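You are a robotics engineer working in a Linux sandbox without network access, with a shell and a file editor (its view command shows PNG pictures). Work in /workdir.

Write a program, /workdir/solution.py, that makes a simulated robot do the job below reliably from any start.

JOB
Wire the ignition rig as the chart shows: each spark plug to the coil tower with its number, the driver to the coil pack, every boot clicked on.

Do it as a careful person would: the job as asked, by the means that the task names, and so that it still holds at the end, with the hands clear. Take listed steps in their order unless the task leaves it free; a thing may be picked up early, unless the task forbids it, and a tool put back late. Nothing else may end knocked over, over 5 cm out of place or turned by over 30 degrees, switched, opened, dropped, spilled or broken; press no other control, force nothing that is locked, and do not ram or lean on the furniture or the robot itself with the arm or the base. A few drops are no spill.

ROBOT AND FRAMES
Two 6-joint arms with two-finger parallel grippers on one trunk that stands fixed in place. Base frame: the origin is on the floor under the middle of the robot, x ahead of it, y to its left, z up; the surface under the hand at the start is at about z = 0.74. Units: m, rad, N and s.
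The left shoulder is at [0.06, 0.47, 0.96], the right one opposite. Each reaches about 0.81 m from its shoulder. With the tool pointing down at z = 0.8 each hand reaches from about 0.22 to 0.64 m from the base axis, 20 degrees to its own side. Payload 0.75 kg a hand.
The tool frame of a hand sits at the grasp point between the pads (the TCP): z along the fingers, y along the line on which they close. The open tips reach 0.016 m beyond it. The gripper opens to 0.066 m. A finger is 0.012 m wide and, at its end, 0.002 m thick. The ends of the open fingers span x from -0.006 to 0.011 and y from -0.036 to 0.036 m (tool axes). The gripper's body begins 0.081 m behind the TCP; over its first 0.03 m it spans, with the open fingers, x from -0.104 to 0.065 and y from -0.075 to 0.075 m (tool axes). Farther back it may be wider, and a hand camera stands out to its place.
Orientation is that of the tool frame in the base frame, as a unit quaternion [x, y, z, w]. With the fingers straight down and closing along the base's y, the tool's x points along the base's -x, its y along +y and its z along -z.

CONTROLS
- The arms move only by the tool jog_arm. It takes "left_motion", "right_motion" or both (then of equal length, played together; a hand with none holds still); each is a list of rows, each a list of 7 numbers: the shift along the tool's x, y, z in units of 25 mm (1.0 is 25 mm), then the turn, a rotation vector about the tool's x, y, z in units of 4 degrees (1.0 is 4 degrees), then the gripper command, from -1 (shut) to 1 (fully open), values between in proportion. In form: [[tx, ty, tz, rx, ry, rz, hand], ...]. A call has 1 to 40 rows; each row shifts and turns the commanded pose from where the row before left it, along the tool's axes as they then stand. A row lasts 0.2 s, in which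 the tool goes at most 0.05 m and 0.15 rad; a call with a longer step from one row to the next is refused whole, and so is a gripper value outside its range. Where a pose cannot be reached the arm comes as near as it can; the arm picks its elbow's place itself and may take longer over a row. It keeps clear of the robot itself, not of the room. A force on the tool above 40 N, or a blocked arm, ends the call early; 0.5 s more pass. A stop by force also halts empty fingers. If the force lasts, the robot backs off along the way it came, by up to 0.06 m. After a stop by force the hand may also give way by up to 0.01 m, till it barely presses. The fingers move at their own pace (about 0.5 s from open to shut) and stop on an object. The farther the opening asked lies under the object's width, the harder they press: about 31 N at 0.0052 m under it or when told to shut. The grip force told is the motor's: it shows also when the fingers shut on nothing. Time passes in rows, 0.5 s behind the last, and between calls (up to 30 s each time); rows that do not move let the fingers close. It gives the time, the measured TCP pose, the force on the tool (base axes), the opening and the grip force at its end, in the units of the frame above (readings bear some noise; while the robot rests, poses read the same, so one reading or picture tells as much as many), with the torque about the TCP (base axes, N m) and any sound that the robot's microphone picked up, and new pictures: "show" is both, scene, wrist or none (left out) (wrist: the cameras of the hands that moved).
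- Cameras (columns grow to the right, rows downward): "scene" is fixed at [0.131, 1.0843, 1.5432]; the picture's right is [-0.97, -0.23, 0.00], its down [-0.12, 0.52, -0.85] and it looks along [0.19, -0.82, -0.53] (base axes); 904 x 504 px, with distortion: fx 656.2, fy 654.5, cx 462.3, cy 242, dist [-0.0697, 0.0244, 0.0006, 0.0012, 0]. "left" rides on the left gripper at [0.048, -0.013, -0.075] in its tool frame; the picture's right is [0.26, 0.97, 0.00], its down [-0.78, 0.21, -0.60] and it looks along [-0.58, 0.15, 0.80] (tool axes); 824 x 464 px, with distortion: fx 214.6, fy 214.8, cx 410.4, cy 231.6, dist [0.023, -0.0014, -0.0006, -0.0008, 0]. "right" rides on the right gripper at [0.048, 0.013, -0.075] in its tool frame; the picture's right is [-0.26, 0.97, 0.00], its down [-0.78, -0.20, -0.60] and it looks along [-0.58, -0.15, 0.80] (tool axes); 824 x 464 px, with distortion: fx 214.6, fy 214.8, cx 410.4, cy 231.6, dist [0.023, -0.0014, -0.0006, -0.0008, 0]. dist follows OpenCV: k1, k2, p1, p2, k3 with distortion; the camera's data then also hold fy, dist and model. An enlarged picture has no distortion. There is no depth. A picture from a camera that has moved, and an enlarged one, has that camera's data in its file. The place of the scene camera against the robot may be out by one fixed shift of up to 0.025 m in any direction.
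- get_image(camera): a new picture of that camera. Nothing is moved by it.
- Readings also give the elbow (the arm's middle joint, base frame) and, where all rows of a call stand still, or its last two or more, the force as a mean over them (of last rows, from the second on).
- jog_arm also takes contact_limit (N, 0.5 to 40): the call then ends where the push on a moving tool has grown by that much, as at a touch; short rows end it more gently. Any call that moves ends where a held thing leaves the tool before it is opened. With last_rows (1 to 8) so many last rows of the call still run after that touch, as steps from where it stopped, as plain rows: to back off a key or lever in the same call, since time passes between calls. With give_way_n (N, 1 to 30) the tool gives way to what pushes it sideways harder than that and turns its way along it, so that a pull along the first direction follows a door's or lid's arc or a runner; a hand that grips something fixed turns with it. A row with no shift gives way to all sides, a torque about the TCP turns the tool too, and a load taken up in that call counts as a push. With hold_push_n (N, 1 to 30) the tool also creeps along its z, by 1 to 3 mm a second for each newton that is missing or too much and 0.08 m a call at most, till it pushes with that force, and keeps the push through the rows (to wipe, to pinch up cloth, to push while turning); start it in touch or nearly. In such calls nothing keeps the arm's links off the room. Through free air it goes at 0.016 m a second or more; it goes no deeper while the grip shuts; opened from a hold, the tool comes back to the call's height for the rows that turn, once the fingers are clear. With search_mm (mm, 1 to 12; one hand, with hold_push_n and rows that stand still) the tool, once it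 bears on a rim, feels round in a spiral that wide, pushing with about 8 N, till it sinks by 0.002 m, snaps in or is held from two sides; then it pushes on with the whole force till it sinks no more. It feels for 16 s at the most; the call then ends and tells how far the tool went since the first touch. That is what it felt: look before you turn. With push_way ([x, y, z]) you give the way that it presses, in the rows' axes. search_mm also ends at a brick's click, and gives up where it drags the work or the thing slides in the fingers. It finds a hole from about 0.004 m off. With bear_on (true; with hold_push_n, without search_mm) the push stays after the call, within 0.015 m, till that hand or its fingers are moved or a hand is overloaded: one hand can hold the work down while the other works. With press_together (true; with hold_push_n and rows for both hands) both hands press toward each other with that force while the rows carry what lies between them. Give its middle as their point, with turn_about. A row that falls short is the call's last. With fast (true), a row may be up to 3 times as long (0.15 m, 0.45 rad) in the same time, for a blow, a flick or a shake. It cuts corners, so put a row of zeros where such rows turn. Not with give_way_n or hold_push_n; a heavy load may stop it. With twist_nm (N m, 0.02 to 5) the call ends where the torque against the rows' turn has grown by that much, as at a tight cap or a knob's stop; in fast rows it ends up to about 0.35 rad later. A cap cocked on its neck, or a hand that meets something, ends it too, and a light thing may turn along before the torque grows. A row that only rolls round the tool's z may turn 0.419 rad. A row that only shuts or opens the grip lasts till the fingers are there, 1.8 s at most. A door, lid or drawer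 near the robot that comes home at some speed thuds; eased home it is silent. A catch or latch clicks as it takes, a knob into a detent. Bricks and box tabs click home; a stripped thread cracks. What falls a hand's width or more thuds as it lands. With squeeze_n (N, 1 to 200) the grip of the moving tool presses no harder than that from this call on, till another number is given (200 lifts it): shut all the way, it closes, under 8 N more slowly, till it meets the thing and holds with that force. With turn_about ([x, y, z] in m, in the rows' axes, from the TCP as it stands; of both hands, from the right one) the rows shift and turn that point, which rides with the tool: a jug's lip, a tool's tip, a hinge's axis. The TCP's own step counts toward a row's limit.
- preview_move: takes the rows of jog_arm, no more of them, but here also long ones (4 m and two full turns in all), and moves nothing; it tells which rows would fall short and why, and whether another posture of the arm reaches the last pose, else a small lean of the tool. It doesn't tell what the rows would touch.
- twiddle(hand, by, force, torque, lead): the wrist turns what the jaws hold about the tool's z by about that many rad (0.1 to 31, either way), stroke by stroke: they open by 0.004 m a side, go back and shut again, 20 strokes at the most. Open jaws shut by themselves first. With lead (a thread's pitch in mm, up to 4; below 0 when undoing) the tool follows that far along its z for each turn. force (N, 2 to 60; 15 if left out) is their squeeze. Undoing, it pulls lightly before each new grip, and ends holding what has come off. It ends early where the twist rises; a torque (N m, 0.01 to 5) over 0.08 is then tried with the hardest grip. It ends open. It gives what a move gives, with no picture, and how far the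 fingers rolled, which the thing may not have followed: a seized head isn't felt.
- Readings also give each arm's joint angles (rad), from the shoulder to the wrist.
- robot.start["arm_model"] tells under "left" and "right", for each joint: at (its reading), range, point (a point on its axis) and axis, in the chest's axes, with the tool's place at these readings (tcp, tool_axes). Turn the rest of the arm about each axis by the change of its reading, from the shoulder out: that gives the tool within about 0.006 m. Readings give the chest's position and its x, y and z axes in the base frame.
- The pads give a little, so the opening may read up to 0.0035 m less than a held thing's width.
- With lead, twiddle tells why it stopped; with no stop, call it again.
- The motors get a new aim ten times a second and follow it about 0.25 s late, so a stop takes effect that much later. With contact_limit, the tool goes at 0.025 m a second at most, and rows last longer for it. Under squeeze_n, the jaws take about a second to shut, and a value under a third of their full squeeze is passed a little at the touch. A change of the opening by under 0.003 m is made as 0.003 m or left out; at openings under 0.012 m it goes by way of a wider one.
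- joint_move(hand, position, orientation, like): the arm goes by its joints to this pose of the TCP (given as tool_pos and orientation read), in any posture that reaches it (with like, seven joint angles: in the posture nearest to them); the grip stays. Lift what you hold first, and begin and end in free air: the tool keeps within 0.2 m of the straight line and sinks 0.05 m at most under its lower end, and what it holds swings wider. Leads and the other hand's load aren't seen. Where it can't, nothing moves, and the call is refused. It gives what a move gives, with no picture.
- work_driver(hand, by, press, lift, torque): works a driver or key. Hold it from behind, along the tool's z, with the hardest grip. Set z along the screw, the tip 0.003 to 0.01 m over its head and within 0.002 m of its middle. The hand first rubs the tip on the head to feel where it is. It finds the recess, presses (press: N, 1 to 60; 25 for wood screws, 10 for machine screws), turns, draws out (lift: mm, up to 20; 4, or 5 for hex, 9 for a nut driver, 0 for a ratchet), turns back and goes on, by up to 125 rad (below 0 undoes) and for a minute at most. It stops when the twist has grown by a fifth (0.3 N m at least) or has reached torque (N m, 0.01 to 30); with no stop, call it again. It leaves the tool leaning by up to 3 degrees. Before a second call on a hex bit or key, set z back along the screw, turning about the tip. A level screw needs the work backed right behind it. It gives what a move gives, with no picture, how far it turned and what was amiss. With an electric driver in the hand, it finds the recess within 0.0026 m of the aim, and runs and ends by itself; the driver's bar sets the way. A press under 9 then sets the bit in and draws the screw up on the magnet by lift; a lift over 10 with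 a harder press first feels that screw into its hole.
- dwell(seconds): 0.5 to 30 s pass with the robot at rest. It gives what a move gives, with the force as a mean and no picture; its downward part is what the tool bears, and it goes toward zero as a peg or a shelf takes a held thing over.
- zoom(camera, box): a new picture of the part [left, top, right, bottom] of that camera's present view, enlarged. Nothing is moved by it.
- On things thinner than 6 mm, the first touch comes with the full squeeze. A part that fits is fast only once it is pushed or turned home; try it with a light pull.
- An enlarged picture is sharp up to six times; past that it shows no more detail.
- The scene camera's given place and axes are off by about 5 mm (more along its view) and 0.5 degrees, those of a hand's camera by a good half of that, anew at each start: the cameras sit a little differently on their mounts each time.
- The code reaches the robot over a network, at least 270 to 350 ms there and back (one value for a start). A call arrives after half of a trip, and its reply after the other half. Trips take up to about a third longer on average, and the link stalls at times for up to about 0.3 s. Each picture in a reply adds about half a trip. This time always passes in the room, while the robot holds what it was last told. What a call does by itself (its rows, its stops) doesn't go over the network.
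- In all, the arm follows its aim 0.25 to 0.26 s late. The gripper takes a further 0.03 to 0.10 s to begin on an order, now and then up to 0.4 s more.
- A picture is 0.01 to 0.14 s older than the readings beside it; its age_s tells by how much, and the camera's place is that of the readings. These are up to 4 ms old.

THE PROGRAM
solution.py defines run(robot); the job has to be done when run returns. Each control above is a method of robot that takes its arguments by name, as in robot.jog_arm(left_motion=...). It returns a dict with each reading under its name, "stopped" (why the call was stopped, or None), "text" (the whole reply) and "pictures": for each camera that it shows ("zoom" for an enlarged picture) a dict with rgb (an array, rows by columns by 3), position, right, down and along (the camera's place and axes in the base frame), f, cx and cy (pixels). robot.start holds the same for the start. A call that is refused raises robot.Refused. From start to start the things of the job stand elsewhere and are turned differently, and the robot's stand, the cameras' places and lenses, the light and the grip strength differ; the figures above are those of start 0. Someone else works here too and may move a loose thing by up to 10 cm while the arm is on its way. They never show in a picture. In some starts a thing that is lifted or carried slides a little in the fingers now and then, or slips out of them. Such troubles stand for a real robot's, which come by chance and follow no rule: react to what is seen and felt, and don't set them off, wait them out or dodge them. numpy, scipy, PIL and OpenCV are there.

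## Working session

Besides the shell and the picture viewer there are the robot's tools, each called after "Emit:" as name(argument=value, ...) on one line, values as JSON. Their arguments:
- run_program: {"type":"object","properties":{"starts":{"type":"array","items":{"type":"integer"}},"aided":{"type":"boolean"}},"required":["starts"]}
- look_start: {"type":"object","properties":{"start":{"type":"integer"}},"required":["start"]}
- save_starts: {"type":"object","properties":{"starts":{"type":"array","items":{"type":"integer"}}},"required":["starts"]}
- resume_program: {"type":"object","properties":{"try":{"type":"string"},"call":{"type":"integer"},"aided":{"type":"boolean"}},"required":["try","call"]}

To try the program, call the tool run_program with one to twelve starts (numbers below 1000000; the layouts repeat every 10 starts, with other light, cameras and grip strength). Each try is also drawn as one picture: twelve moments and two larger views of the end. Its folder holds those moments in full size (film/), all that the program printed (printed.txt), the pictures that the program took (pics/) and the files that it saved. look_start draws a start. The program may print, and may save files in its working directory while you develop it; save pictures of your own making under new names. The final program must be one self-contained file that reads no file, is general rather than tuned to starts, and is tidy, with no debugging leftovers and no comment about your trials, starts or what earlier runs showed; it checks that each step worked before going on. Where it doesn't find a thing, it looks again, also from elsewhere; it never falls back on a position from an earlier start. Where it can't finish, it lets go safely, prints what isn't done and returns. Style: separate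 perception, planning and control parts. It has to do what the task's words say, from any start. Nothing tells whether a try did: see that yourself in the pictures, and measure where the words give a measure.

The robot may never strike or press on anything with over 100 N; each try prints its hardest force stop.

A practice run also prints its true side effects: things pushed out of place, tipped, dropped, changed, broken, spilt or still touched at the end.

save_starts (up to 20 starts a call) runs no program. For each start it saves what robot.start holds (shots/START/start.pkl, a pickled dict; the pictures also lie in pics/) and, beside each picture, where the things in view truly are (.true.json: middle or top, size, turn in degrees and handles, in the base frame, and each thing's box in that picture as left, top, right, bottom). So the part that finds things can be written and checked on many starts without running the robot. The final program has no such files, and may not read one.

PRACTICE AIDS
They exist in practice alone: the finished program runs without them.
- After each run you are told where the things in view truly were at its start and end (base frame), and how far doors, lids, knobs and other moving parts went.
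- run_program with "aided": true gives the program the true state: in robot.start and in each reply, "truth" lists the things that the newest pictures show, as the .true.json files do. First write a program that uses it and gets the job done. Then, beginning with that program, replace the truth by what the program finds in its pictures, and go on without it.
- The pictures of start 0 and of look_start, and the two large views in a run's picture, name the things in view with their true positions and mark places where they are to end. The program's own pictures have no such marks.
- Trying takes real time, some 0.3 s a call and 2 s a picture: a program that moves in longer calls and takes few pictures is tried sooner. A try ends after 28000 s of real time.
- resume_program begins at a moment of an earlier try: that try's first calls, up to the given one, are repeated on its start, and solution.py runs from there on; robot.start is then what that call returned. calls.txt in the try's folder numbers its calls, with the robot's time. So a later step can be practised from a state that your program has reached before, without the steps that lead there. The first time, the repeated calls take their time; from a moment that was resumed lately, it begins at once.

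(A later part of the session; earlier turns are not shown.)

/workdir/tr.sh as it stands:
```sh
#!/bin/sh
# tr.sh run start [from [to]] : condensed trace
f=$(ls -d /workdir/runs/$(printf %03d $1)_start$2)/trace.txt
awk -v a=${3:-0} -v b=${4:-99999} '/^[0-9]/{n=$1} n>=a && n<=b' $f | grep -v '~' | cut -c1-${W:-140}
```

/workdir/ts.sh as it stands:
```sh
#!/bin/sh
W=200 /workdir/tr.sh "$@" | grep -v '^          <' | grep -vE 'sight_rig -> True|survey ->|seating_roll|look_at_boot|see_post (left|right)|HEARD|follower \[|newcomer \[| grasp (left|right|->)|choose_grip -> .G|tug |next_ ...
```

```bash
cd /workdir && cat src/o_handling.py
```

```text
# ======================================================================================
# Control: taking, laying down and seating a boot
# ======================================================================================

TRAVEL_HEIGHT = 0.075


def way_up(arm, aside=(0.0, 0.0, 0.0)):
    """Tool frames that draw the hand up and away from the rig, to where it passes over everything."""
    tool = arm.tool
    back = tool.moved(0.03 * unit(np.cross(np.cross(tool.R[:, 1], Z), tool.R[:, 1])))
    above = Frame(back.R, (min(back.p[0], back.p[0] / 2 - 0.015), back.p[1], max(back.p[2], TRAVEL_HEIGHT)))
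    return [arm.nearest(back), arm.nearest(above.moved(aside))]


def rise(arm):
    if arm.tool.p[2] < TRAVEL_HEIGHT - 0.01:
        arm.move(*way_up(arm), step=0.012)
    arm.trim = np.zeros(6)


def withdraw(arm):
    """Bring an empty hand to its resting place."""
    rise(arm)
    arm.move(resting(arm.side), step=0.04)


def look_at_boot(arm, cameras, boot, margin, within):
    """The boot as the hand's camera now shows it, with the picture."""
    colours = Colours(cameras.look(arm.hand, boot.middle - 0.008 * boot.axis, margin))
    found = [fit_boot(colours, boot, 0.004)]
    if found[0].match < 0.75:
        found += find_boots(colours, boot.kind, boot.middle[2])
    found = [other for other in found if other.match > 0.45
             and norm(other.middle - boot.middle) < within and other.axis @ boot.axis > 0.5]
    if not found:
        raise StepFailed(f"a {boot.kind.name} boot is no longer where it was")
    return max(found, key=lambda other: other.match - 10 * norm(other.middle - boot.middle)), colours


def feel_and_see_held(arm, cameras):
    """Measure how the boot lies in the fingers; whether it is there, held by its barrel alone."""
    kind, best = arm.held.kind, None
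    if not -0.0045 < arm.width - 2 * kind.boot_radius < 0.0015:
        return False
    view = cameras.look(arm.hand, arm.carried.frame()([(0, 0, 0), (-BOOT_LENGTH, 0, 0)]), 0.02)
    view.frame = cameras.calibration.mount(arm.hand)
    colours, frame = Colours(view), arm.held.frame(-Z)
    merit = lambda boot: boot.match - abs(boot.axis[1]) - 0.06 * (not fit_to_seat(boot))
    for slide, tip in sorted(itertools.product((0, 0.007, -0.007, 0.014), (0, 0.2, -0.2, 0.4, -0.4)),
                             key=lambda start: abs(start[0]) + abs(start[1]) / 30):
        axis = frame.R @ rot(Y * tip) @ X
        found = fit_boot(colours, Boot(kind, arm.held.middle + (BARREL_MIDDLE + slide) * axis, axis), 0.004)
        best = max(best or found, found, key=merit)
        if merit(best) > 0.68:
            break
    if best.match < 0.35 or abs(best.middle[1]) > 0.005:
        return False
    arm.held = best
    return True


def require_good_hold(arm, cameras):
    if not (feel_and_see_held(arm, cameras) and fit_to_seat(arm.held)):
        raise StepFailed(f"the boot slipped in the {arm.hand} hand")


def hover(arm, frame):
    """Bring the open hand over a tool frame, high enough to pass over everything."""
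    rise(arm)
    arm.opening = 0.05
    arm.move(arm.nearest(frame.moved(Z * max(TRAVEL_HEIGHT - frame.p[2], 0.05))), rest=1)


def approach(arm, boot, grip):
    if boot.post is None and norm(arm.tool.to(grip.frame(boot))[3:]) > 0.25:
        arm.move(arm.nearest(Frame(grip.frame(boot).R, arm.tool.p)))
    arm.opening = grip.opening(boot.kind)
    arm.move(grip.frame(boot, 0.03), step=0.015)
    arm.move(grip.frame(boot, 0.019), step=0.004, rest=1)


def close_on(arm, boot, grip):
    for back in (0.013, 0.006, 0.0):
        arm.move(grip.frame(boot, back), step=0.003)
    arm.settle(grip.frame(boot), 0.002, tries=1)
    arm.set_opening(0.0)
    arm.held = boot.seen_from(replace(grip, aside=0.0, turn=180 * round(grip.turn / 180)).frame(boot))


def grasp(arm, cameras, boot, grips, filled, failed, within=0.022):
    """Close the hand on a boot with the best of these grips; gives it as last seen, None if none will do.

    Seated leads arch over the bench near the rig, and must never get between the fingers.
    """
    grip, _ = choose_grip(arm.solve, boot, grips, filled, failed=failed)
    if grip is None:
        return None
    if boot.post is None:
        hover(arm, grip.frame(boot, 0.03))
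        boot, colours = look_at_boot(arm, cameras, boot, 0.045 + within, within)
        arched = boot.middle[0] > -0.2 and crosses_loops(boot.middle, boot.middle, filled)
        wires = wires_beside(colours, boot, (0.0, 0.015, 0.03, 0.045) if arched else (0.0,))
        grip, _ = choose_grip(arm.solve, boot, grips, filled, wires, failed)
        if grip is None or (arched and grip.pinch(boot, wires) > 0.5):
            return None
    failed.append(grip)
    approach(arm, boot, grip)
    boot, _ = look_at_boot(arm, cameras, boot, 0.032, 0.008)
    close_on(arm, boot, grip)
    return boot


def grasp_overhang(arm, cameras, wire, filled):
    """Close the hand on a wire just inside the front edge; gives it as last seen, None if that failed."""
    grip, _ = choose_grip(arm.solve, wire, WIRE_GRIPS, filled)
    if grip is None:
        return None
    hover(arm, grip.frame(wire, 0.03))
    colours = Colours(cameras.look(arm.hand, wire.mouth - 0.03 * wire.axis, 0.06))
    wire = Bench([], {wire.kind: lead_points(colours, wire.kind)}).overhang(wire.kind) or wire
    grip = choose_grip(arm.solve, wire, WIRE_GRIPS, filled)[0] or grip
    approach(arm, wire, grip)
    close_on(arm, wire, grip)
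    if 0.002 < arm.width < 2 * wire.kind.wire_radius + 0.002:
        return wire
    let_go(arm)
    return None


def let_go(arm):
    arm.relax()
    arm.set_opening(min(max(arm.width, 0.012) + 0.010, FULL_OPENING))
    arm.held = None


def lay_down(arm, places, filled, partner=None):
    """Lay the held boot on the first of these places that the arm reaches, and give that place.

    partner is the arm that holds the lead's other end; it gives way as far as needed.
    """
    hold = arm.carried.frame().inv() @ arm.tool
    for place in places:
        down = (place.frame() @ hold).moved(0.0015 * Z)
        over = down.moved(0.025 * Z)
        if not all(without_winding(arm.q, arm.solve(frame)) for frame in (down, over)):
            continue
        if partner is not None:
            line = place.mouth - partner.carried.mouth
            short = norm(line) - place.kind.span + 0.02
            if short > 0:
                partner.move(partner.nearest(partner.tool.moved(short * unit(line * (1, 1, 0)))), step=0.015)
        tool = arm.tool
        if tool.p[2] < -0.02 and not crosses_loops(tool.p, down.p, filled):
            clear = tool.moved((0, 0, 0.008)).moved((min(-0.03 - tool.p[0], 0), 0, 0.004))
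            arm.move(*map(arm.nearest, (tool.moved(0.006 * Z), clear, clear.moved(0.012 * Z))), over, step=0.01)
        else:
            rise(arm)
            arm.move(arm.nearest(Frame(over.R, (*over.p[:2], arm.tool.p[2]))), over, step=0.02)
        arm.move(down, step=0.006)
        let_go(arm)
        rise(arm)
        return place
    raise StepFailed("there is no place to lay a boot down")


def tug(arm):
    """Draw the held end of a lead a little way outward, or else upward; gives how far."""
    boot, pull = arm.carried, 0.035
    goal = boot.mouth + pull * (unit(boot.axis * (1, 1, 0) + arm.side * Y) if abs(boot.mouth[1]) < 0.52 else Z)
    goal[0], goal[2] = np.clip(goal[0], BENCH_FRONT + 0.06, -0.035), max(goal[2] + 0.008, BENCH_Z + 0.025)
    arm.move(arm.nearest(arm.tool.moved(0.006 * Z)), arm.nearest(arm.tool.moved(goal - boot.mouth)), step=0.008)
    return pull


def hoist(arm):
    """Lift the held end of a lead high before the rig, which draws the other end to mid-bench."""
    rise(arm)
    y = arm.side * np.clip(arm.side * arm.carried.mouth[1] - 0.06, 0.2, 0.4)
    for x, z, yaw in ((-0.08, 0.12, 65), (-0.035, 0.24, 50)):
        arm.move(arm.nearest(carrying_frame(arm.solve, arm.held, (x, y, z), yaw * arm.side)), step=0.015)


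def pushing_step(slopes, wanted, free):
    """The turn of the free joints that best gives a wanted shift and turn, the shift before all."""
    weights, step = np.array([100, 100, 100, 0.5, 1, 1]), np.zeros(6)
    rows = slopes[:, free] * weights[:, None]
    step[free] = np.linalg.solve(rows.T @ rows + 0.01 * np.eye(len(free)), rows.T @ (wanted * weights))
    return step


def push_home(arm, post, frame_at):
    """Push the held boot along its post, a little harder each time it sticks; whether it clicked.

    The elbow's friction counts toward the robot's force limit, so the other joints take over
    when the reading gets high. Those with little friction tell how hard the push is.
    """
    elbow, smooth, free = 2, [0, 3, 4], [0, 1, 2, 3, 4, 5]
    clicks, idle, gained, since_click = arm.link.clicks, arm.aim - arm.q, 0.001, 0
    for _ in range(60):
        mouth, reading = arm.carried.mouth, norm(arm.force)
        slopes = arm.slopes_at(mouth)
        give = slopes[0] / arm.STIFFNESS
        push = give[smooth] @ (arm.aim - arm.q - idle)[smooth] / (give[smooth] @ give[smooth])
        if (push > (26 if mouth[0] > 0.005 else 7) or since_click > 2
                or mouth[0] > SEAT_DEPTH + (0.0008 if since_click else 0.008)):
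            break
        if reading > 30 and elbow in free:
            free.remove(elbow)
        off_line = np.r_[(TIPS[post] - mouth)[1:], arm.tool.to(frame_at(mouth[0]))[3:]]
        step = pushing_step(slopes, np.r_[0.0005 + 0.7 * gained, 0.45 * off_line], free) + 1.2 * give
        if elbow not in free:
            step[elbow] = give[elbow] * np.clip(25 - reading, -8, 1.2)
        if send({arm: [arm.aim + step]}):
            break
        since_click += arm.link.clicks > clicks
        gained = 0.0 if since_click else np.clip(arm.carried.mouth[0] - mouth[0], 0, 0.0015)
    arm.relax()
    return arm.link.clicks > clicks


def line_up(arm, cameras, post, filled):
    """Bring the held boot's mouth over the tip of a post; gives the tool's frame by depth."""
    roll = seating_roll(arm.solve, arm.held, post, filled)
    frame_at = lambda depth, up=0.0: holding_frame(arm.held, TIPS[post] + (depth, 0, up), 0, roll)
    if arm.carried.post == post:
        return frame_at
    if norm(arm.carried.mouth - TIPS[post]) > 0.045:
        rise(arm)
        arm.move(frame_at(-0.035, 0.06), step=0.02)
        require_good_hold(arm, cameras)
    arm.move(frame_at(-0.035), step=0.012)
    for depth in (-0.027, -0.020):
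        arm.move(frame_at(depth), step=0.004, rest=1)
    cameras.sight_rig(arm.hand, around_post(post))
    require_good_hold(arm, cameras)
    for depth in (-0.014, -0.009, -0.005, -0.002, 0.001, 0.004):
        arm.move(frame_at(depth), step=0.003)
    return frame_at


def see_post(arm, cameras, post):
    """The boot on a post, from close by; None if there is none."""
    cameras.sight_rig(arm.hand, around_post(post))
    colours = Colours(cameras.look(arm.hand, TIPS[post] - 0.012 * X, 0.034))
    found = [fit_boot(colours, Boot(kind_for(post), TIPS[post] + depth * X, X), 0.004)
             for depth in (SEAT_DEPTH, 0.009, 0.004)]
    boot = max(found, key=lambda boot: boot.match)
    return boot if boot.match > 0.45 and boot.post == post else None


def is_home(boot):
    return boot is not None and boot.mouth[0] > SEAT_DEPTH - 0.0008 and norm(boot.axis[1:]) < 0.1


def seat(arm, cameras, post, filled):
    """Click the held boot onto a post, let go of it, and see that it sits."""
    failed = []
    for _ in range(5):
        frame_at = line_up(arm, cameras, post, filled)
        clicked = push_home(arm, post, frame_at) or post in filled
        if not clicked and feel_and_see_held(arm, cameras):
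            if arm.carried.post != post or arm.carried.mouth[0] < 0.008:
                arm.move(arm.tool.moved(-0.025 * X), step=0.005)
                continue
            clicked = push_home(arm, post, line_up(arm, cameras, post, filled))
        let_go(arm)
        arm.move(arm.tool @ Frame(p=-0.04 * Z), step=0.01, rest=1)
        boot = see_post(arm, cameras, post)
        if boot is None:
            raise StepFailed("a boot did not stay on its post")
        if is_home(boot) and (clicked or failed):
            return
        if grasp(arm, cameras, boot, SEATING_GRIPS, set(filled) - {post}, failed) is None:
            break
        require_good_hold(arm, cameras)
    raise StepFailed("a boot did not click on")
```

```bash
cd /workdir && cat src/g_planning.py src/f_boots.py
```

```text
# ======================================================================================
# Planning
# ======================================================================================
# reach is a function that gives an arm's joint angles for a tool frame and opening, or None.

FULL_OPENING, HOLDING_WIDTH, FINGER_TIP = 0.066, 0.02, 0.0153
DOWN = np.diag([-1.0, 1.0, -1.0])
FINGER = np.array([(-0.073, -0.022, 0.022, 0.028),  # tool z, least x, most x, thickness
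                   (-0.045, -0.028, 0.029, 0.027),
                   (0.0, -0.010, 0.014, 0.010),
                   (FINGER_TIP, -0.0035, 0.007, 0.002)])
HAND_BOXES = [((-0.02, -0.075, -0.097), (0.02, 0.075, -0.073)),    # rail
              ((0.02, -0.026, -0.092), (0.066, 0.026, -0.068)),    # camera
              ((-0.118, -0.026, -0.14), (-0.03, 0.026, -0.095))]   # bracket
TRUNK_BOXES = np.array([[(-0.3, -0.1, 0.0), (0.179, 0.6, 0.837)],   # in the base frame, mirrored in y
                        [(-0.3, 0.385, 0.0), (0.175, 0.555, 0.878)],
                        [(-0.3, 0.418, 0.0), (0.138, 0.522, 1.0)]])


def leaning(pitch, yaw=0.0, roll=0.0):
    """The tool's axes when it points ahead by pitch and to the left by roll (degrees)."""
    return Rotation.from_euler("ZXY", [yaw, roll, -pitch], degrees=True).as_matrix() @ DOWN


def resting(side, height=0.15):
    return Frame(DOWN, (-0.16, 0.36 * side, height))


def around_post(post):
    """Points of the rig that a picture must hold to show where a post is."""
    return TIPS[post] + [(0, -0.07, 0), (0, 0.07, 0), (0.05, 0, 0.04), (0.03, 0, BENCH_Z)]


def finger_section(z):
    return [np.interp(z, FINGER[:, 0], column) for column in FINGER[:, 1:].T]


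@functools.cache
def hand_points(opening):
    """Points all over the hand, in the tool's frame."""
    points = []
    for z in np.linspace(FINGER[0, 0], FINGER_TIP, 16):
        low, high, thick = finger_section(z)
        points += [(x, side * (opening / 2 + out), z)
                   for x in np.linspace(low, high, 6) for out in (0, thick / 2, thick) for side in (1, -1)]
    for low, high in HAND_BOXES:
        points += itertools.product(*[np.linspace(a, b, int((b - a) / 0.014) + 2) for a, b in zip(low, high)])
    return np.array(points)


def box_clearance(points, boxes):
    return norm(np.maximum(boxes[:, 0] - points[:, None], points[:, None] - boxes[:, 1]).clip(0)).min()


def trunk_clearance(points):
    """The least distance of any point (base frame) from the room that the robot keeps round its trunk."""
    return box_clearance(np.c_[points[:, 0], np.abs(points[:, 1]), points[:, 2]], TRUNK_BOXES)


def rig_clearance(points, filled):
    """The least distance of any point from the rig and the boots on the filled posts."""
    x, off_axis = points[:, :1], norm(points[:, None, 1:] - TIPS[:, 1:])
    fat, full = 0.003 * (np.arange(len(TIPS)) >= COIL_IN), np.isin(np.arange(len(TIPS)), list(filled))
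    rods = [(np.where(full, -0.05, 0.0), np.where(full, 0.009, 0.005) + fat), (STEM_LENGTH, 0.010 + fat)]
    return min(box_clearance(points, RIG_BOXES),
               *(np.hypot((start - x).clip(0), (off_axis - radius).clip(0)).min() for start, radius in rods))


def strain(q):
    """How poorly a posture lends itself to fine work."""
    if q is None:
        return np.inf
    return 3 * max(1.5 - q[2], 0) ** 2 + 10 * max(0.7 - q[4], 0) ** 2 + 20 * max(abs(q[5]) - 2.7, 0) ** 2


def without_winding(start, end):
    """Whether an arm gets from one posture to another without rolling its wrist the long way round."""
    return start is not None and end is not None and abs(end[5] - start[5]) < 3.0


@dataclass(frozen=True)
class Grip:
    """A way of taking a boot; angles in degrees."""
    pitch: float
    roll: float
    turn: float = 0.0
    behind_mouth: float = BARREL_MIDDLE
    aside: float = 0.0
    play: float = 0.007

    def opening(self, kind):
        slant = np.radians(self.turn)
        across = kind.boot_radius if self.behind_mouth < BOOT_LENGTH else kind.wire_radius + 0.002
        return round(2 * across / abs(np.cos(slant)) + 0.012 * abs(np.tan(slant)) + self.play, 4)

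    def bite(self, kind):
        """How far the fingers get past the boot's axis without going below its underside."""
        roll = np.radians(self.roll)
        room = kind.boot_radius - 0.0005 - (self.opening(kind) / 2 + 0.001) * abs(np.sin(roll))
        return min(room / np.cos(roll), 0.008)

    def frame(self, boot, back=0.0):
        """The tool's frame in this grip, or drawn back from it on the way in."""
        axes, bite = leaning(self.pitch), self.bite(boot.kind) if boot.post is None else 0.008
        lowest = min((axes @ (x, 0, FINGER_TIP))[2] for x in FINGER[-1, 1:3])
        depth = (lowest + bite) / axes[2, 2]
        slant = Rotation.from_euler("ZX", [self.turn, self.roll], degrees=True).as_matrix()
        return (boot.frame() @ Frame(slant, -self.behind_mouth * X) @ Frame(axes, (0, self.aside, back))
                @ Frame(p=-depth * Z))

    def pinch(self, boot, wires):
        """From 0 to 1: how far another wire would get under or between the fingers."""
        x, y, z = self.frame(boot).inv()(wires).T
        low, high, _ = finger_section(z)
        inside = np.min([x - low + 0.002, high + 0.002 - x, FINGER_TIP + 0.0035 - z,
                         self.opening(boot.kind) / 2 + 0.002 - np.abs(y)], axis=0)
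        return float(np.clip(inside.max(initial=0) / 0.003, 0, 1))


SEATING_GRIPS = [Grip(pitch, roll) for pitch in (30, 24, 35) for roll in (0, 8, -8, 15, -15, 22, -22, 32, -32)]
SHIFTING_GRIPS = [Grip(pitch, roll, way + slant, behind)
                  for pitch in (0, 18, -18, 35, -35) for roll in (0, 12, -12, 24, -24) for way in (0, 180)
                  for slant, behind in ((0, BARREL_MIDDLE), (25, 0.022), (-25, 0.022), (0, 0.028),
                                        (0, 0.056), (45, 0.062), (-45, 0.062))]
WIRE_GRIPS = [replace(grip, play=0.016) for grip in SHIFTING_GRIPS if grip.behind_mouth > BOOT_LENGTH]


def choose_grip(reach, boot, grips, filled, wires=np.zeros((0, 3)), failed=()):
    """The best of these grips with its cost; the grip is None if none will do."""
    best, least = None, np.inf
    for grip in grips:
        bite = grip.bite(boot.kind) if boot.post is None else 0.008
        cost = ((0.008 - bite) / 0.005) ** 2 + abs(grip.pitch - grips[0].pitch) / 40 + abs(grip.roll) / 100
        cost += abs(np.sin(np.radians(grip.turn))) + 30 * abs(grip.behind_mouth - BARREL_MIDDLE)
        cost += 0.8 * sum((grip.roll, grip.turn) == (other.roll, other.turn) for other in failed)
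        if bite < 0.003 or cost >= least:
            continue
        frames = [grip.frame(boot, back) for back in (0.0, 0.03)]
        cost += 0.6 * max(strain(reach(frame, grip.opening(boot.kind) + 0.004)) for frame in frames)
        if cost >= least:
            continue
        hand = hand_points(grip.opening(boot.kind))
        for along, aside in itertools.product((0, -0.004, 0.006), (0, 0.002, -0.002)) if len(wires) else [(0, 0)]:
            fine = replace(grip, behind_mouth=grip.behind_mouth + along, aside=aside)
            total = cost + 40 * abs(along) + 100 * abs(aside) + 3 * fine.pinch(boot, wires)
            if total < least:
                room = min(rig_clearance(fine.frame(boot, back)(hand), filled) for back in (0.0, 0.015, 0.03))
                total += 2 * max(1 - room / 0.010, 0) ** 2
                if room > 0.002 and total < least:
                    best, least = fine, total
    return best, least


def fit_to_seat(held):
    """Whether a boot (in the tool's axes) lies so in the fingers that it can be pushed on."""
    behind_mouth = held.mouth[0] / min(held.axis[0], -1e-3)
    depth = held.mouth[2] - behind_mouth * held.axis[2]
    return (15 < np.degrees(np.arcsin(held.axis[2])) < 43 and abs(held.axis[1]) < 0.25
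            and 0.0075 < behind_mouth < 0.031 and depth < 0.0175)


def holding_frame(held, mouth, yaw=0.0, roll=0.0, dip=0.0):
    """The tool frame that holds a boot's mouth at this place, level unless it dips."""
    turn = Rotation.from_euler("ZXY", [yaw, roll, dip], degrees=True).as_matrix()
    return Frame(turn, mouth) @ held.frame(-Z).inv()


def carrying_frame(reach, held, mouth, yaw):
    """The easiest tool frame that holds a boot's mouth at this place, about level."""
    ways = [(holding_frame(held, mouth, yaw, roll, dip), (roll / 40) ** 2 + (dip / 30) ** 2)
            for roll in range(-40, 41, 10) for dip in (0, 10, 20)]
    return min(ways, key=lambda way: strain(reach(way[0])) + way[1])[0]


def seating_roll(reach, held, post, filled):
    """The roll about a post at which the arm pushes a boot on best."""
    def cost(roll):
        frames = [holding_frame(held, TIPS[post] + x * X, 0, roll) for x in (-0.03, SEAT_DEPTH + 0.005)]
        room = rig_clearance(frames[1](hand_points(0.034)), set(filled) - {post})
        return max(strain(reach(frame)) for frame in frames) + (roll / 60) ** 2 + 5 * max(1 - room / 0.005, 0)
    return min(range(-40, 41, 5), key=cost)


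def distance_to_segment(points, start, end):
    share = np.clip((points - start) @ (end - start) / max(norm(end - start) ** 2, 1e-9), 0, 1)
    return norm(points - start - np.multiply.outer(share, end - start))


def lying(kind, middle, axis):
    """A boot on the bench."""
    axis = unit(np.r_[axis[:2], 0.0])
    return Boot(kind, np.r_[middle[:2], BENCH_Z + kind.boot_radius] + BARREL_MIDDLE * axis, axis)


def parking_places(outer):
    """Places for the yellow lead's outer or inner boot that put it along the right of the rig."""
    middle, axis = ((-0.21, -0.54), (-0.5, -1.0)) if outer else ((0.115, -0.48), (1.0, 0.3))
    return [lying(DRIVER_LEAD, np.add(middle, (x, 0)), np.add(axis, (turn, 0)))
            for x in (0.0, 0.02, -0.02, 0.04, -0.04) for turn in (0.0, 0.5)]


def swung_back(wire, side):
    """Places for a wire that hangs over the front edge: turned to one side about a point farther in."""
    pivot = wire.mouth - 0.2 * wire.axis
    axes = [unit(side * Y + x * X) for x in (0.0, -0.3, -0.7)]
    return [Boot(wire.kind, pivot + 0.19 * axis + 0.006 * Z, axis) for axis in axes]


def places_to_lay(boot, wish, bench, anchor=None):
    """Places on the bench for a boot, the clearest near the wish first, within its wire's length."""
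    level, places = BENCH_Z + boot.kind.boot_radius, []
    pivot, tether = boot.middle - 0.25 * boot.axis, boot.kind.wire_length - 0.03
    if anchor is not None:
        pivot, way = anchor - 0.12 * X, wish[:2] - anchor[:2]
        wish = anchor[:2] + way * min(tether / norm(way), 1)
    others = np.array([b.middle for b in bench.free() if norm(b.middle - boot.middle) > 0.02]).reshape(-1, 3)
    for shift in itertools.product(np.arange(-0.12, 0.121, 0.015), repeat=2):
        middle = np.r_[wish[:2] + shift, level]
        if not (BENCH_FRONT + 0.04 < middle[0] < -0.045 and abs(middle[1]) < 0.54):
            continue
        if anchor is not None and norm(middle - anchor) > tether:
            continue
        axis = unit((middle - pivot) * (1, 1, 0))
        room = bench.room(middle + np.outer((-0.015, 0, 0.015), axis))
        swept = distance_to_segment(others, middle - 0.25 * axis, middle).min(initial=1.0)
        cost = norm(shift) / 0.06 + 4 * max(1 - room / 0.035, 0) + 2 * max(1 - swept / 0.04, 0)
        places.append((cost, lying(boot.kind, middle, axis)))
    return [place for _, place in sorted(places, key=lambda pair: pair[0])]


def handier_place(boot, side, anchored):
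    """Where the hand of this side would take a boot more easily; a loose lead gets centred."""
    x, y, z = boot.middle + 0.05 * boot.axis
    out = max(side * (y - RIG_MIDDLE), 0.12 if anchored else 0.28)
    return np.array([np.clip(x, BENCH_FRONT + 0.08, -0.08), RIG_MIDDLE + side * out, z])


def side_of(boot):
    """1 for a boot that is the left hand's to take, -1 for the right hand's."""
    return 1 if boot.middle[1] + 0.15 * boot.axis[1] > RIG_MIDDLE else -1


def room_beside_loop(boot, pair):
    """How far the hand that takes a boot stays outside the loop of a lead on these posts."""
    x, y, _ = boot.middle
    half = np.ptp(POST_Y[list(pair)]) / 2
    depth = np.sqrt(2 * (PLUG_LEAD.wire_length / np.pi) ** 2 - half ** 2) + 0.04
    half *= np.sqrt(max(1 - (min(x + 0.03, 0) / depth) ** 2, 0))
    needed = np.interp(x, (-0.17, -0.10, -0.03), (0.05, 0.11, 0.13))
    return side_of(boot) * (y - POST_Y[list(pair)].mean()) - half - needed


def crosses_loops(start, end, filled):
    """Whether a way along the bench leads through the loops of the seated blue leads."""
    seated = [POST_Y[post] for post in filled if post < COIL_IN]
    return bool(seated) and min(start[1], end[1]) < max(seated) + 0.03 and max(start[1], end[1]) > min(seated) - 0.03


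def next_boots(boots):
    """The boots to begin a lead with: first those that lie across others or where loops will come."""
    surplus = sum(map(side_of, boots))
    order = sorted(boots, key=lambda boot: room_beside_loop(boot, (PLUGS[2], TOWERS[2]))
                   - 0.3 * max(abs(boot.axis[0]) - 0.2, 0))
    if surplus:  # an end is hidden: the outermost boot opposite draws it out
        outermost = max(boots, key=lambda boot: np.sign(surplus) * boot.middle[1])
        order.sort(key=lambda boot: boot is not outermost)
    return order


def next_pair(pairs, boots):
    """The pair of posts whose loop hinders the boots that are left the least."""
    def hindrance(pair):
        covered = sum(min(max(0.02 - room_beside_loop(boot, pair), 0), 0.12) for boot in boots)
        return covered + 0.02 * np.ptp(POST_Y[list(pair)]) + 0.2 * POST_Y[pair[0]]
    return min(pairs, key=hindrance)


def hemmed_in(boots, pair):
    """The ends of leads that lie so far off centre that the loop on this pair would cover them."""
    return [boot for boot in boots
            if room_beside_loop(boot, pair) < -0.02 and abs(boot.middle[1] - RIG_MIDDLE) < 0.23]


def in_harms_way(boots):
    """Whether the yellow lead lies on the rig, all where the loops will come, or far to the front."""
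    x, y, z = np.array([boot.middle for boot in boots]).T
    return bool(np.any((z > -0.015) & (x > -0.04)) or (len(y) > 1 and y.min() > -0.195)
                or np.any((x < -0.17) & (y > -0.45)))


def displacements(before, after):
    """Pairwise distances between two lists of boots, a turn counting as some way too."""
    return np.array([[np.hypot(norm(a.middle - b.middle), 0.03 * norm(a.axis - b.axis)) for a in after]
                     for b in before]).reshape(len(before), len(after))


def follower(before, after, pulled, pull, stretched):
    """The boot that followed when its lead's other end was pulled; None if that is unclear."""
    ways, moved = displacements(before, after), np.full(len(after), 0.7 * pull)
    rows, columns = linear_sum_assignment(np.minimum(ways, 0.08))
    moved[columns] = np.where(ways[rows, columns] < 0.08, ways[rows, columns], 0.7 * pull)
    slack = np.array([pulled.kind.span - norm(boot.mouth - pulled.mouth) for boot in after])
    cost = ((moved - pull) / (0.3 * pull)) ** 2 + np.minimum(slack / 0.015, 2.5) ** 2
    order = np.argsort(cost)
    if not len(order) or moved[order[0]] < 0.3 * pull or not -0.03 < slack[order[0]] < (0.25 if stretched else 0.035):
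        return None
    rivals = [index for index in order[1:] if moved[index] > 0.3 * pull]
    return None if rivals and cost[rivals[0]] < cost[order[0]] + 3 else after[order[0]]


def newcomer(known, boots, last_seen, anchor):
    """Of these boots, the one that is none of the known ones and hangs on the anchor, and whether that is clear."""
    def cost(boot):
        ways = displacements(known, [other for other in boots if other is not boot])
        ways = np.c_[ways, np.full((len(known), len(known)), 0.15)]
        return ways[linear_sum_assignment(ways)].sum() + 0.1 * norm(boot.middle - last_seen)
    order = sorted((boot for boot in boots if norm(boot.mouth - anchor) < boot.kind.span), key=cost)
    if not order:
        return None, False
    new = displacements(known, order[:1]).min(initial=1.0) > 0.012
    return order[0], new and all(cost(rival) > cost(order[0]) + 0.04 for rival in order[1:2])


# ======================================================================================
# Perception: boots
# ======================================================================================


@dataclass(eq=False)
class Boot:
    kind: LeadKind
    mouth: np.ndarray
    axis: np.ndarray
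    match: float = 1.0  # the share of its outline that was seen

    @property
    def middle(self):
        """The middle of the barrel."""
        return self.mouth - BARREL_MIDDLE * self.axis

    def frame(self, up=Z):
        side = unit(np.cross(up, self.axis))
        return Frame(np.column_stack([self.axis, side, np.cross(self.axis, side)]), self.mouth)

    @property
    def post(self):
        """The post that it sits on, or None."""
        post = int(np.abs(POST_Y - self.mouth[1]).argmin())
        near = norm(self.mouth[1:] - TIPS[post, 1:]) < 0.007 and self.mouth[0] > 0.002
        return post if near and self.axis[0] > 0.9 else None

    def seen_from(self, frame):
        """The same boot in the axes of that frame."""
        return Boot(self.kind, frame.inv()(self.mouth), self.axis @ frame.R, self.match)


def fit_boot(colours, guess, reach=0.003):
    """The boot near a guess, as its outline in the picture shows it."""
    to_camera, kind = colours.view.frame.inv(), guess.kind
    ray = unit(guess.middle - colours.view.frame.p)
    spread = np.diag([0.003] * 3 + [0.05] * 3) ** 2
    spread[:3, :3] += 0.008 ** 2 * np.outer(ray, ray)
    for reaches in ((reach, 0.7 * reach, 0.002, 0.0012), (0.002, 0.001, 0.0006)):
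        expected = guess.frame(-ray)
        fit = fit_shape(colours, lambda x: to_camera @ expected.moved(x[:3], x[3:]),
                        lambda place: boot_outline(kind, place.inv().p), np.zeros(6), spread, reaches)
        if fit is None:
            return Boot(kind, guess.mouth, guess.axis, 0.0)
        found = expected.moved(fit.x[:3], fit.x[3:])
        whole = len(boot_outline(kind, (to_camera @ found).inv().p))
        guess = Boot(kind, found.p, found.R[:, 0], fit.matched.sum() / whole)
    return guess


def behind_driver(eye, points):
    """Whether the driver's blue box lies on the line of sight to each point."""
    shares = (DRIVER_BOX[:, None] - eye) / (points - eye + 1e-9)
    enters, leaves = shares.min(axis=0).max(axis=1), shares.max(axis=0).min(axis=1)
    return np.maximum(enters, 0) < np.minimum(leaves, 1)


def thinned(points, grid):
    return points[np.unique(np.rint(points[:, :2] / grid), axis=0, return_index=True)[1]]


def boot_guesses(colours, kind, level):
    """Level boots that fit the coloured areas of a picture, the best first."""
    view, radius = colours.view, kind.boot_radius
    mask = colours.mask(kind.channel).astype(np.uint8)
    depth = cv2.distanceTransform(mask, cv2.DIST_L2, 5)
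    points = view.on_level(np.argwhere(depth > 2)[:, ::-1], level)
    thickness = depth[depth > 2] / view.scale(points) / radius
    points = points[(thickness > 0.65) & (thickness < 2.2) & (points[:, 0] < 0.19) & (norm(points) < 0.9)]
    points = thinned(points, 0.0025)
    points = points[~behind_driver(view.frame.p, points)]
    if not len(points):
        return []
    along = np.arange(-0.044, 0, 0.006)
    wide, arc = np.interp(along, *np.array(kind.profile).T), np.radians(np.arange(-70, 71, 14))
    inner = [(x, k * w, 0) for x, w in zip(along, wide) for k in (-0.75, 0, 0.75)]
    inner += [(-0.002, 0.8 * radius * np.sin(a), 0.8 * radius * np.cos(a)) for a in arc[::2]]
    outer = [(x, k * (w + 0.0025), 0) for x, w in zip(along, wide) for k in (-1, 1)]
    outer += [(0.003, 1.15 * radius * np.sin(a), 1.15 * radius * np.cos(a)) for a in arc]
    rays, soft = unit(points - view.frame.p), cv2.GaussianBlur(mask.astype(np.float32), (0, 0), 1.0)
    axes, scores = [rot(Z * yaw) @ X for yaw in np.radians(np.arange(0, 360, 7.5))], []
    for axis in axes:
        side = unit(np.cross(rays, axis))
        beyond = np.cross(side, axis) * np.sign(rays @ axis)[:, None]
        basis = np.stack([np.broadcast_to(axis, side.shape), side, beyond], axis=1)
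        mouths = points[:, None] + BARREL_MIDDLE * axis
        inside, outside = (sample(soft, view.project(mouths + np.array(probe) @ basis)).mean(axis=1)
                           for probe in (inner, outer))
        scores.append(1 - 2.5 * (1 - inside) - outside)
    scores, guesses = np.array(scores), []
    while scores.max() > 0.35 and len(guesses) < 24:
        turn, place = np.unravel_index(scores.argmax(), scores.shape)
        guesses.append(Boot(kind, points[place] + BARREL_MIDDLE * axes[turn], axes[turn]))
        scores[np.ix_(np.array(axes) @ axes[turn] > 0, norm(points - points[place]) < 0.014)] = 0
    return guesses


def distinct(boots):
    """Of boots found in the same place, the one that was seen best."""
    kept = []
    for boot in sorted(boots, key=lambda boot: -boot.match):
        if all(norm((boot.middle - other.middle)[:2]) > 0.014 for other in kept):
            kept.append(boot)
    return kept


def find_boots(colours, kind, level=None):
    """The boots of a kind that lie on or near a level; the bench if none is given."""
    level = BENCH_Z + kind.boot_radius if level is None else level
    boots = [fit_boot(colours, guess) for guess in boot_guesses(colours, kind, level)]
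    return distinct([boot for boot in boots if boot.match > 0.56])


def lead_points(colours, kind):
    """Where on the bench a picture shows leads of a kind."""
    view, pixels = colours.view, np.argwhere(colours.mask(kind.channel))[:, ::-1]
    points = thinned(view.on_level(pixels, BENCH_Z + kind.wire_radius), 0.002)
    return points[(points[:, 0] > BENCH_FRONT + 0.008) & (points[:, 0] < 0.17) & ~behind_driver(view.frame.p, points)]


def wires_beside(colours, boot, heights):
    """Where other leads pass near a boot, at each height above the bench that they may have."""
    view, mask = colours.view, (colours.mask(BLUE) | colours.mask(YELLOW)).astype(np.uint8)
    ring = np.array([rot(X * angle) @ Y for angle in np.linspace(0, 2 * np.pi, 24)])
    rings = [boot.frame()(x * X + (radius + 0.0004) * ring) for x, radius in ((-0.085, 0.007), *boot.kind.profile)]
    for pair in zip(rings, rings[1:]):
        cv2.fillConvexPoly(mask, cv2.convexHull(np.rint(view.project(np.vstack(pair))).astype(np.int32)), 0)
    pixels = np.argwhere(cv2.distanceTransform(mask, cv2.DIST_L2, 5) > 0.0018 * view.scale(boot.middle))[:, ::-1]
    points = thinned(view.on_level(pixels, BENCH_Z + PLUG_LEAD.wire_radius), 0.001)
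    points = points[norm(points - boot.middle) < 0.07]
    rays = view.frame.p - points
    return np.vstack([points + rays * height / rays[:, 2:] for height in heights])


class Bench:
    """What a survey found: the boots, and the points that each kind of lead covers."""

    def __init__(self, boots, points):
        self.boots, self.leads = boots, {kind: cKDTree(points[kind]) for kind in points}

    def free(self, kind=None):
        return [boot for boot in self.boots if boot.post is None and kind in (None, boot.kind)]

    def on_post(self, post):
        return next((boot for boot in self.boots if boot.post == post), None)

    def keep_best(self, kind, count):
        """Two wires side by side may look like a boot: drop what is more than there can be."""
        surplus = sorted(self.free(kind), key=lambda boot: -boot.match)[count:]
        self.boots = [boot for boot in self.boots if boot not in surplus]

    def room(self, points):
        """How far these points are from any lead."""
        return min(lead.query(points)[0].min() for lead in self.leads.values())

    def crossed(self):
        """Whether blue leads come right up to the yellow one from before and from behind."""
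        blue, yellow = self.leads[PLUG_LEAD].data, self.leads[DRIVER_LEAD]
        gaps, nearest = yellow.query(blue)
        close = (gaps < 0.006) & (blue[:, 0] < 0.015)
        behind = blue[close, 0] - yellow.data[nearest[close], 0]
        return min(np.sum(behind > 0.003), np.sum(behind < -0.003)) > 2

    def overhang(self, kind):
        """A wire that runs over the front edge, given as a boot that would follow on from it; or None."""
        lead, best, found = self.leads[kind], 0.0022, None
        ways = np.array([rot(Z * yaw) @ X for yaw in np.radians(np.arange(-72, 73, 4))])
        for start in lead.data[lead.data[:, 0] < BENCH_FRONT + 0.013]:
            misses = lead.query(start + np.multiply.outer(np.linspace(0, 0.07, 15), ways))[0].mean(axis=0)
            if misses.min() < best and all(norm(boot.middle - start) > 0.035 for boot in self.boots):
                best, way = misses.min(), ways[misses.argmin()]
                found = Boot(kind, np.r_[start[:2], BENCH_Z + PLUG_LEAD.boot_radius], -way)
        return found


def placed_from_afar(boot, eye):
    """A far boot's size tells its distance poorly: set it on its post or on the bench."""
    raised = Boot(boot.kind, eye + (boot.mouth - eye) * eye[2] / (eye[2] - boot.mouth[2]), boot.axis, boot.match)
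    if raised.post is not None and raised.mouth[0] < 0.024 and (abs(boot.mouth[2]) < 0.028 or boot.mouth[0] > 0.024):
        return raised
    middle, level = eye + 0.975 * (boot.middle - eye), BENCH_Z + boot.kind.boot_radius
    if middle[2] > level + 0.018:
        return Boot(boot.kind, middle + BARREL_MIDDLE * boot.axis, boot.axis, boot.match)
    middle, axis = eye + (middle - eye) * (level - eye[2]) / (middle[2] - eye[2]), unit(boot.axis * (1, 1, 0))
    return Boot(boot.kind, middle + BARREL_MIDDLE * axis, axis, boot.match)


# ======================================================================================
# Perception: the numbers on plugs and towers
# ======================================================================================


class Labels:
    """Keeps the sharpest picture of each number, and matches plugs with towers by them."""

    def __init__(self):
        self.digits = {}

    def collect(self, view):
        light = view.rgb.astype(np.float32).mean(axis=2)
        places = [(post, label_centre(post), Z, 0.0085 if post in PLUGS else 0.0073) for post in PLUGS + TOWERS]
        places += [(post, top_label_centre(post), X, 0.0098) for post in TOWERS]
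        across, upward = np.meshgrid(*[np.linspace(1, -1, 48)] * 2)
        for post, centre, up, half in places:
            pixels = view.project(centre + half * (across[..., None] * Y + upward[..., None] * up))
            sharpness = np.linalg.svd([pixels[0, -1] - pixels[0, 0], pixels[-1, 0] - pixels[0, 0]])[1][-1]
            if view.inside(pixels).all() and sharpness > self.digits.get(post, (14,))[0]:
                digit = self.cut_out(sample(light, pixels))
                if digit is not None:
                    self.digits[post] = sharpness, digit

    @staticmethod
    def cut_out(patch):
        """The dark figure on a light label, brought to one size; None if anything covers it."""
        ink = (1 - patch / max(np.percentile(patch, 80), 1.0)).clip(0, 1)
        rows, columns = np.nonzero(ink > 0.5)
        if not 0.06 < len(rows) / ink.size < 0.4 or (ink[:, [1, -2]] > 0.5).any() or np.ptp(rows) < 24:
            return None
        steps = np.linspace(-0.5, 0.5, 24) * np.ptp(rows)
        grid = np.dstack(np.meshgrid(columns.mean() + 0.8 * steps, (rows.min() + rows.max()) / 2 + steps))
        digit = cv2.GaussianBlur(sample(ink.astype(np.float32), grid), (0, 0), 1.0).ravel()
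        return unit(digit - digit.mean())

    def missing(self):
        return [post for post in PLUGS + TOWERS if post not in self.digits]

    def tower_of_plug(self):
        """For each plug the tower with the same number, or None; one hidden number is the one left over."""
        if len(self.missing()) > 1:
            return None
        alike = np.array([[self.digits[plug][1] @ self.digits[tower][1] if {plug, tower} <= set(self.digits) else 0
                           for tower in TOWERS] for plug in PLUGS])
        rows, columns = linear_sum_assignment(-alike)
        if np.sum(alike[rows, columns] < 0.7) > len(self.missing()):
            return None
        return {PLUGS[row]: TOWERS[column] for row, column in zip(rows, columns)}
```

```bash
cd /workdir && ./ts.sh 18 77 | head -120
```

```text
35 check_posts []
51 lay_down -> <b [ -84 -439 -33] [ 30 -49 0] 1.00>
57 check_posts []
75 lay_down -> <y [-109 -234 -31] [ -1 -57 0] 1.00>
81 check_posts []
97 lay_down -> <b [-224 305 -33] [-16 55 0] 1.00>
97 SCRAMBLED
97 begin_plug_lead [[0 4] [1 7] [2 6] [3 5]]
103 check_posts []
103 draw_driver_lead <y [ -97 -225 -38] [ 7 -57 0] 0.98> ..
117 lay_down -> <y [-217 -554 -38] [-26 -51 0] 1.00>
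123 check_posts []
123 take right <y [-117 -193 -38] [12 56 0] 0.89>
133 held -> True <y [-21 1 37] [-31 -1 48] 0.62> w=0.0207
147 held -> True <y [-11 0 18] [-51 1 27] 0.59> w=0.0216
153 lay_down -> <y [ 130 -475 -38] [55 16 0] 1.00>
153 begin_plug_lead [[0 4] [1 7] [2 6] [3 5]]
159 check_posts []
159 take left <b [-253. 121 -40] [-7 57 0] 0.98>
170 take_other_end left
179 follower -> <b [-113. -421. -40] [ 20 -54 0] 0.88>
179 take right <b [-113. -421. -40] [ 20 -54 0] 0.88>
189 carry 3 5
193 DROP left <b [-36 100 58] [57 0 0] 0.84>
196 FAILED a move was cut short: the held thing left the tool (forced)
197 held -> False <b [-15 -0 17] [-52 0 24] 0.84> w=0.0
202 begin_plug_lead [[0 4] [1 7] [2 6] [3 5]]
202 take_other_end right
206 newcomer -> [<b [-77 181 -40] [32 47 0] 0.84> True]
206 take left <b [-77 181 -40] [32 47 0] 0.84>
217 held -> True <b [-9 -0 18] [-49 0 29] 0.84> w=0.0177
217 carry 3 5
222 held -> True <b [-9 -0 18] [-49 0 29] 0.87> w=0.0177
227 held -> True <b [-9 -0 19] [-50 0 29] 0.82> w=0.0177
249 PUSH 3 click
256 finish_lead 5 3
258 held -> True <b [-13. 0 18] [-50 0 28] 0.79> w=0.0177
280 PUSH 5 click
287 begin_plug_lead [[0 4] [1 7] [2 6]]
293 check_posts []
293 take right <b [-344 -141 -40] [-51 -27 0] 0.97>
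303 take_other_end right
312 follower -> None
317 follower -> <b [-75 336 -40] [ 9 57 0] 0.81>
317 take left <b [-75 336 -40] [ 9 57 0] 0.81>
328 carry 2 6
331 send -> STOP  13 (left hand): the held thing left the tool; the commanded pose is now the measured one
333 FAILED a move was cut short:  13 (left hand): the held thing left the tool; the commanded pose is now the 
334 held -> False <b [-13 -0 19] [-49 0 30] 0.83> w=0.0
339 held -> True <b [-11 2. 19] [-47 3 33] 0.69> w=0.0177
339 begin_plug_lead [[0 4] [1 7] [2 6]]
339 take_other_end right
343 newcomer -> [<b [-325 129 -40] [-48 31 0] 0.95> False]
352 follower -> None
357 follower -> <b [-162 57 -40] [-19 54 0] 0.70>
357 take left <b [-162 57 -40] [-19 54 0] 0.70>
357 choose_grip -> [None inf]
357 shift <b [-162 57 -40] [-19 54 0] 0.70> left None 0.0220
370 send -> STOP  14 (left hand): the held thing left the tool; the commanded pose is now the measured one
371 FAILED a move was cut short:  14 (left hand): the held thing left the tool; the commanded pose is now the 
372 held -> False <b [16 0. 9] [57 0 0] 0.75> w=0.0
377 held -> True <b [-11 2. 19] [-47 2 33] 0.63> w=0.0174
377 begin_plug_lead [[0 4] [1 7] [2 6]]
377 take_other_end right
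381 newcomer -> [<b [-120 106 -16] [-24 52 -5] 0.62> True]
381 take left <b [-120 106 -16] [-24 52 -5] 0.62>
381 choose_grip -> [None inf]
381 shift <b [-120 106 -16] [-24 52 -5] 0.62> left None 0.0220
392 send -> STOP  13 (left hand): 40N
394 FAILED a move was cut short:  13 (left hand): 40N
396 held -> True <b [30 -0 6] [ 56 0 -11] 0.76> w=0.0162
396 put_away left
401 lay_down -> <b [-122 276. -40] [-14 56 0] 1.00>
404 held -> True <b [-11 1 19] [-47 2 33] 0.62> w=0.0174
404 begin_plug_lead [[0 4] [1 7] [2 6]]
404 take_other_end right
408 newcomer -> [<b [-98 131 -18] [-18 54 1] 0.75> True]
408 take left <b [-98 131 -18] [-18 54 1] 0.75>
408 choose_grip -> [None inf]
408 shift <b [-98 131 -18] [-18 54 1] 0.75> left None 0.0220
419 send -> STOP  9 (left hand): the held thing left the tool; the commanded pose is now the measured one
420 FAILED a move was cut short:  9 (left hand): the held thing left the tool; the commanded pose is now the m
421 held -> False <b [-16 0. 7] [-57 0 0] 0.91> w=0.0
427 held -> True <b [-11 1 20] [-46 2 34] 0.56> w=0.0174
427 begin_plug_lead [[0 4] [1 7] [2 6]]
427 take_other_end right
431 newcomer -> [<b [-71 84. -40] [-20 54 0] 0.57> True]
431 take left <b [-71 84. -40] [-20 54 0] 0.57>
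431 choose_grip -> [None inf]
431 shift <b [-71 84. -40] [-20 54 0] 0.57> left None 0.0220
438 FAILED the left arm does not reach
443 held -> True <b [-11 1 20] [-46 2 34] 0.61> w=0.0174
443 begin_plug_lead [[0 4] [1 7] [2 6]]
443 take_other_end right
452 follower -> None
457 follower -> None
457 hoist right
464 DROP right <b [ -34 -238 247] [ 37 -44 0] 0.61>
467 FAILED a move was cut short: the held thing left the tool (forced)
470 held -> False <b [-11 1 20] [-46 2 34] 0.61> w=0.0
473 begin_plug_lead [[0 4] [1 7] [2 6]]
479 check_posts []
479 take left <b [ -6 10 -40] [10 56 0] 0.76>
479 choose_grip -> [None inf]
479 shift <b [ -6 10 -40] [10 56 0] 0.76> left None 0.0220
479 choose_grip -> [None inf]
480 choose_grip -> [None inf]
480 FAILED a blue boot lies out of reach
484 begin_plug_lead [[0 4] [1 7] [2 6]]
490 check_posts []
490 shift <b [ -7 10 -40] [10 56 0] 0.77> left None 0.0220
490 choose_grip -> [None inf]
491 choose_grip -> [None inf]
491 FAILED a blue boot lies out of reach
495 begin_plug_lead [[0 4] [1 7] [2 6]]
501 check_posts []
501 shift <b [ -6 11 -40] [10 56 0] 0.62> left None 0.0220
501 choose_grip -> [None inf]
502 choose_grip -> [None inf]
502 FAILED a blue boot lies out of reach
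```

```bash
cd /workdir && cat mosaic.py | head -60 && python mosaic.py 18:77:287 18:77:333 && ls runs | tail -3
```

```text
from tools import *
lib(globals())
import sys
def mosaic(run,start,first=0,res=.00125):
    L=load(f'{run}:{start}'); F={}
    with open(rundir(f'{run}:{start}')+'/frames.pkl','rb') as f:
        while True:
            try: e=pickle.load(f); F[e[0]]=e
            except Exception: break
    ns=[n for n in sorted(F) if n>=first and F[n][2][2]>0.33 and F[n][3] is not None][:4]
    xs,ys=np.meshgrid(np.arange(.08,-.34,-res),np.arange(.56,-.56,-res),indexing='ij'); P=np.dstack([xs,ys,xs*0-.042]); im=np.zeros((*xs.shape,3),np.uint8)
    for k,n in enumerate(ns):
        v=View(L[n][3]['pictures']['zoom']); v.frame=Frame(F[n][1],F[n][2])
        m=((P[...,0]>-.1)==(k>1))&((P[...,1]<0)==(L[n][2]['camera']=='right')); im[m]=sample(v.rgb,v.project(P))[...,::-1][m]
    cv2.putText(im,f'{start} {ns[:1]}',(5,25),0,.8,(0,0,255),2); return im
if __name__=='__main__':
    ims=[mosaic(*map(int,a.split(':'))) for a in sys.argv[1:]]
    sheet(ims,2,'view/a.jpg')
018_start76
018_start77
018_start78
```

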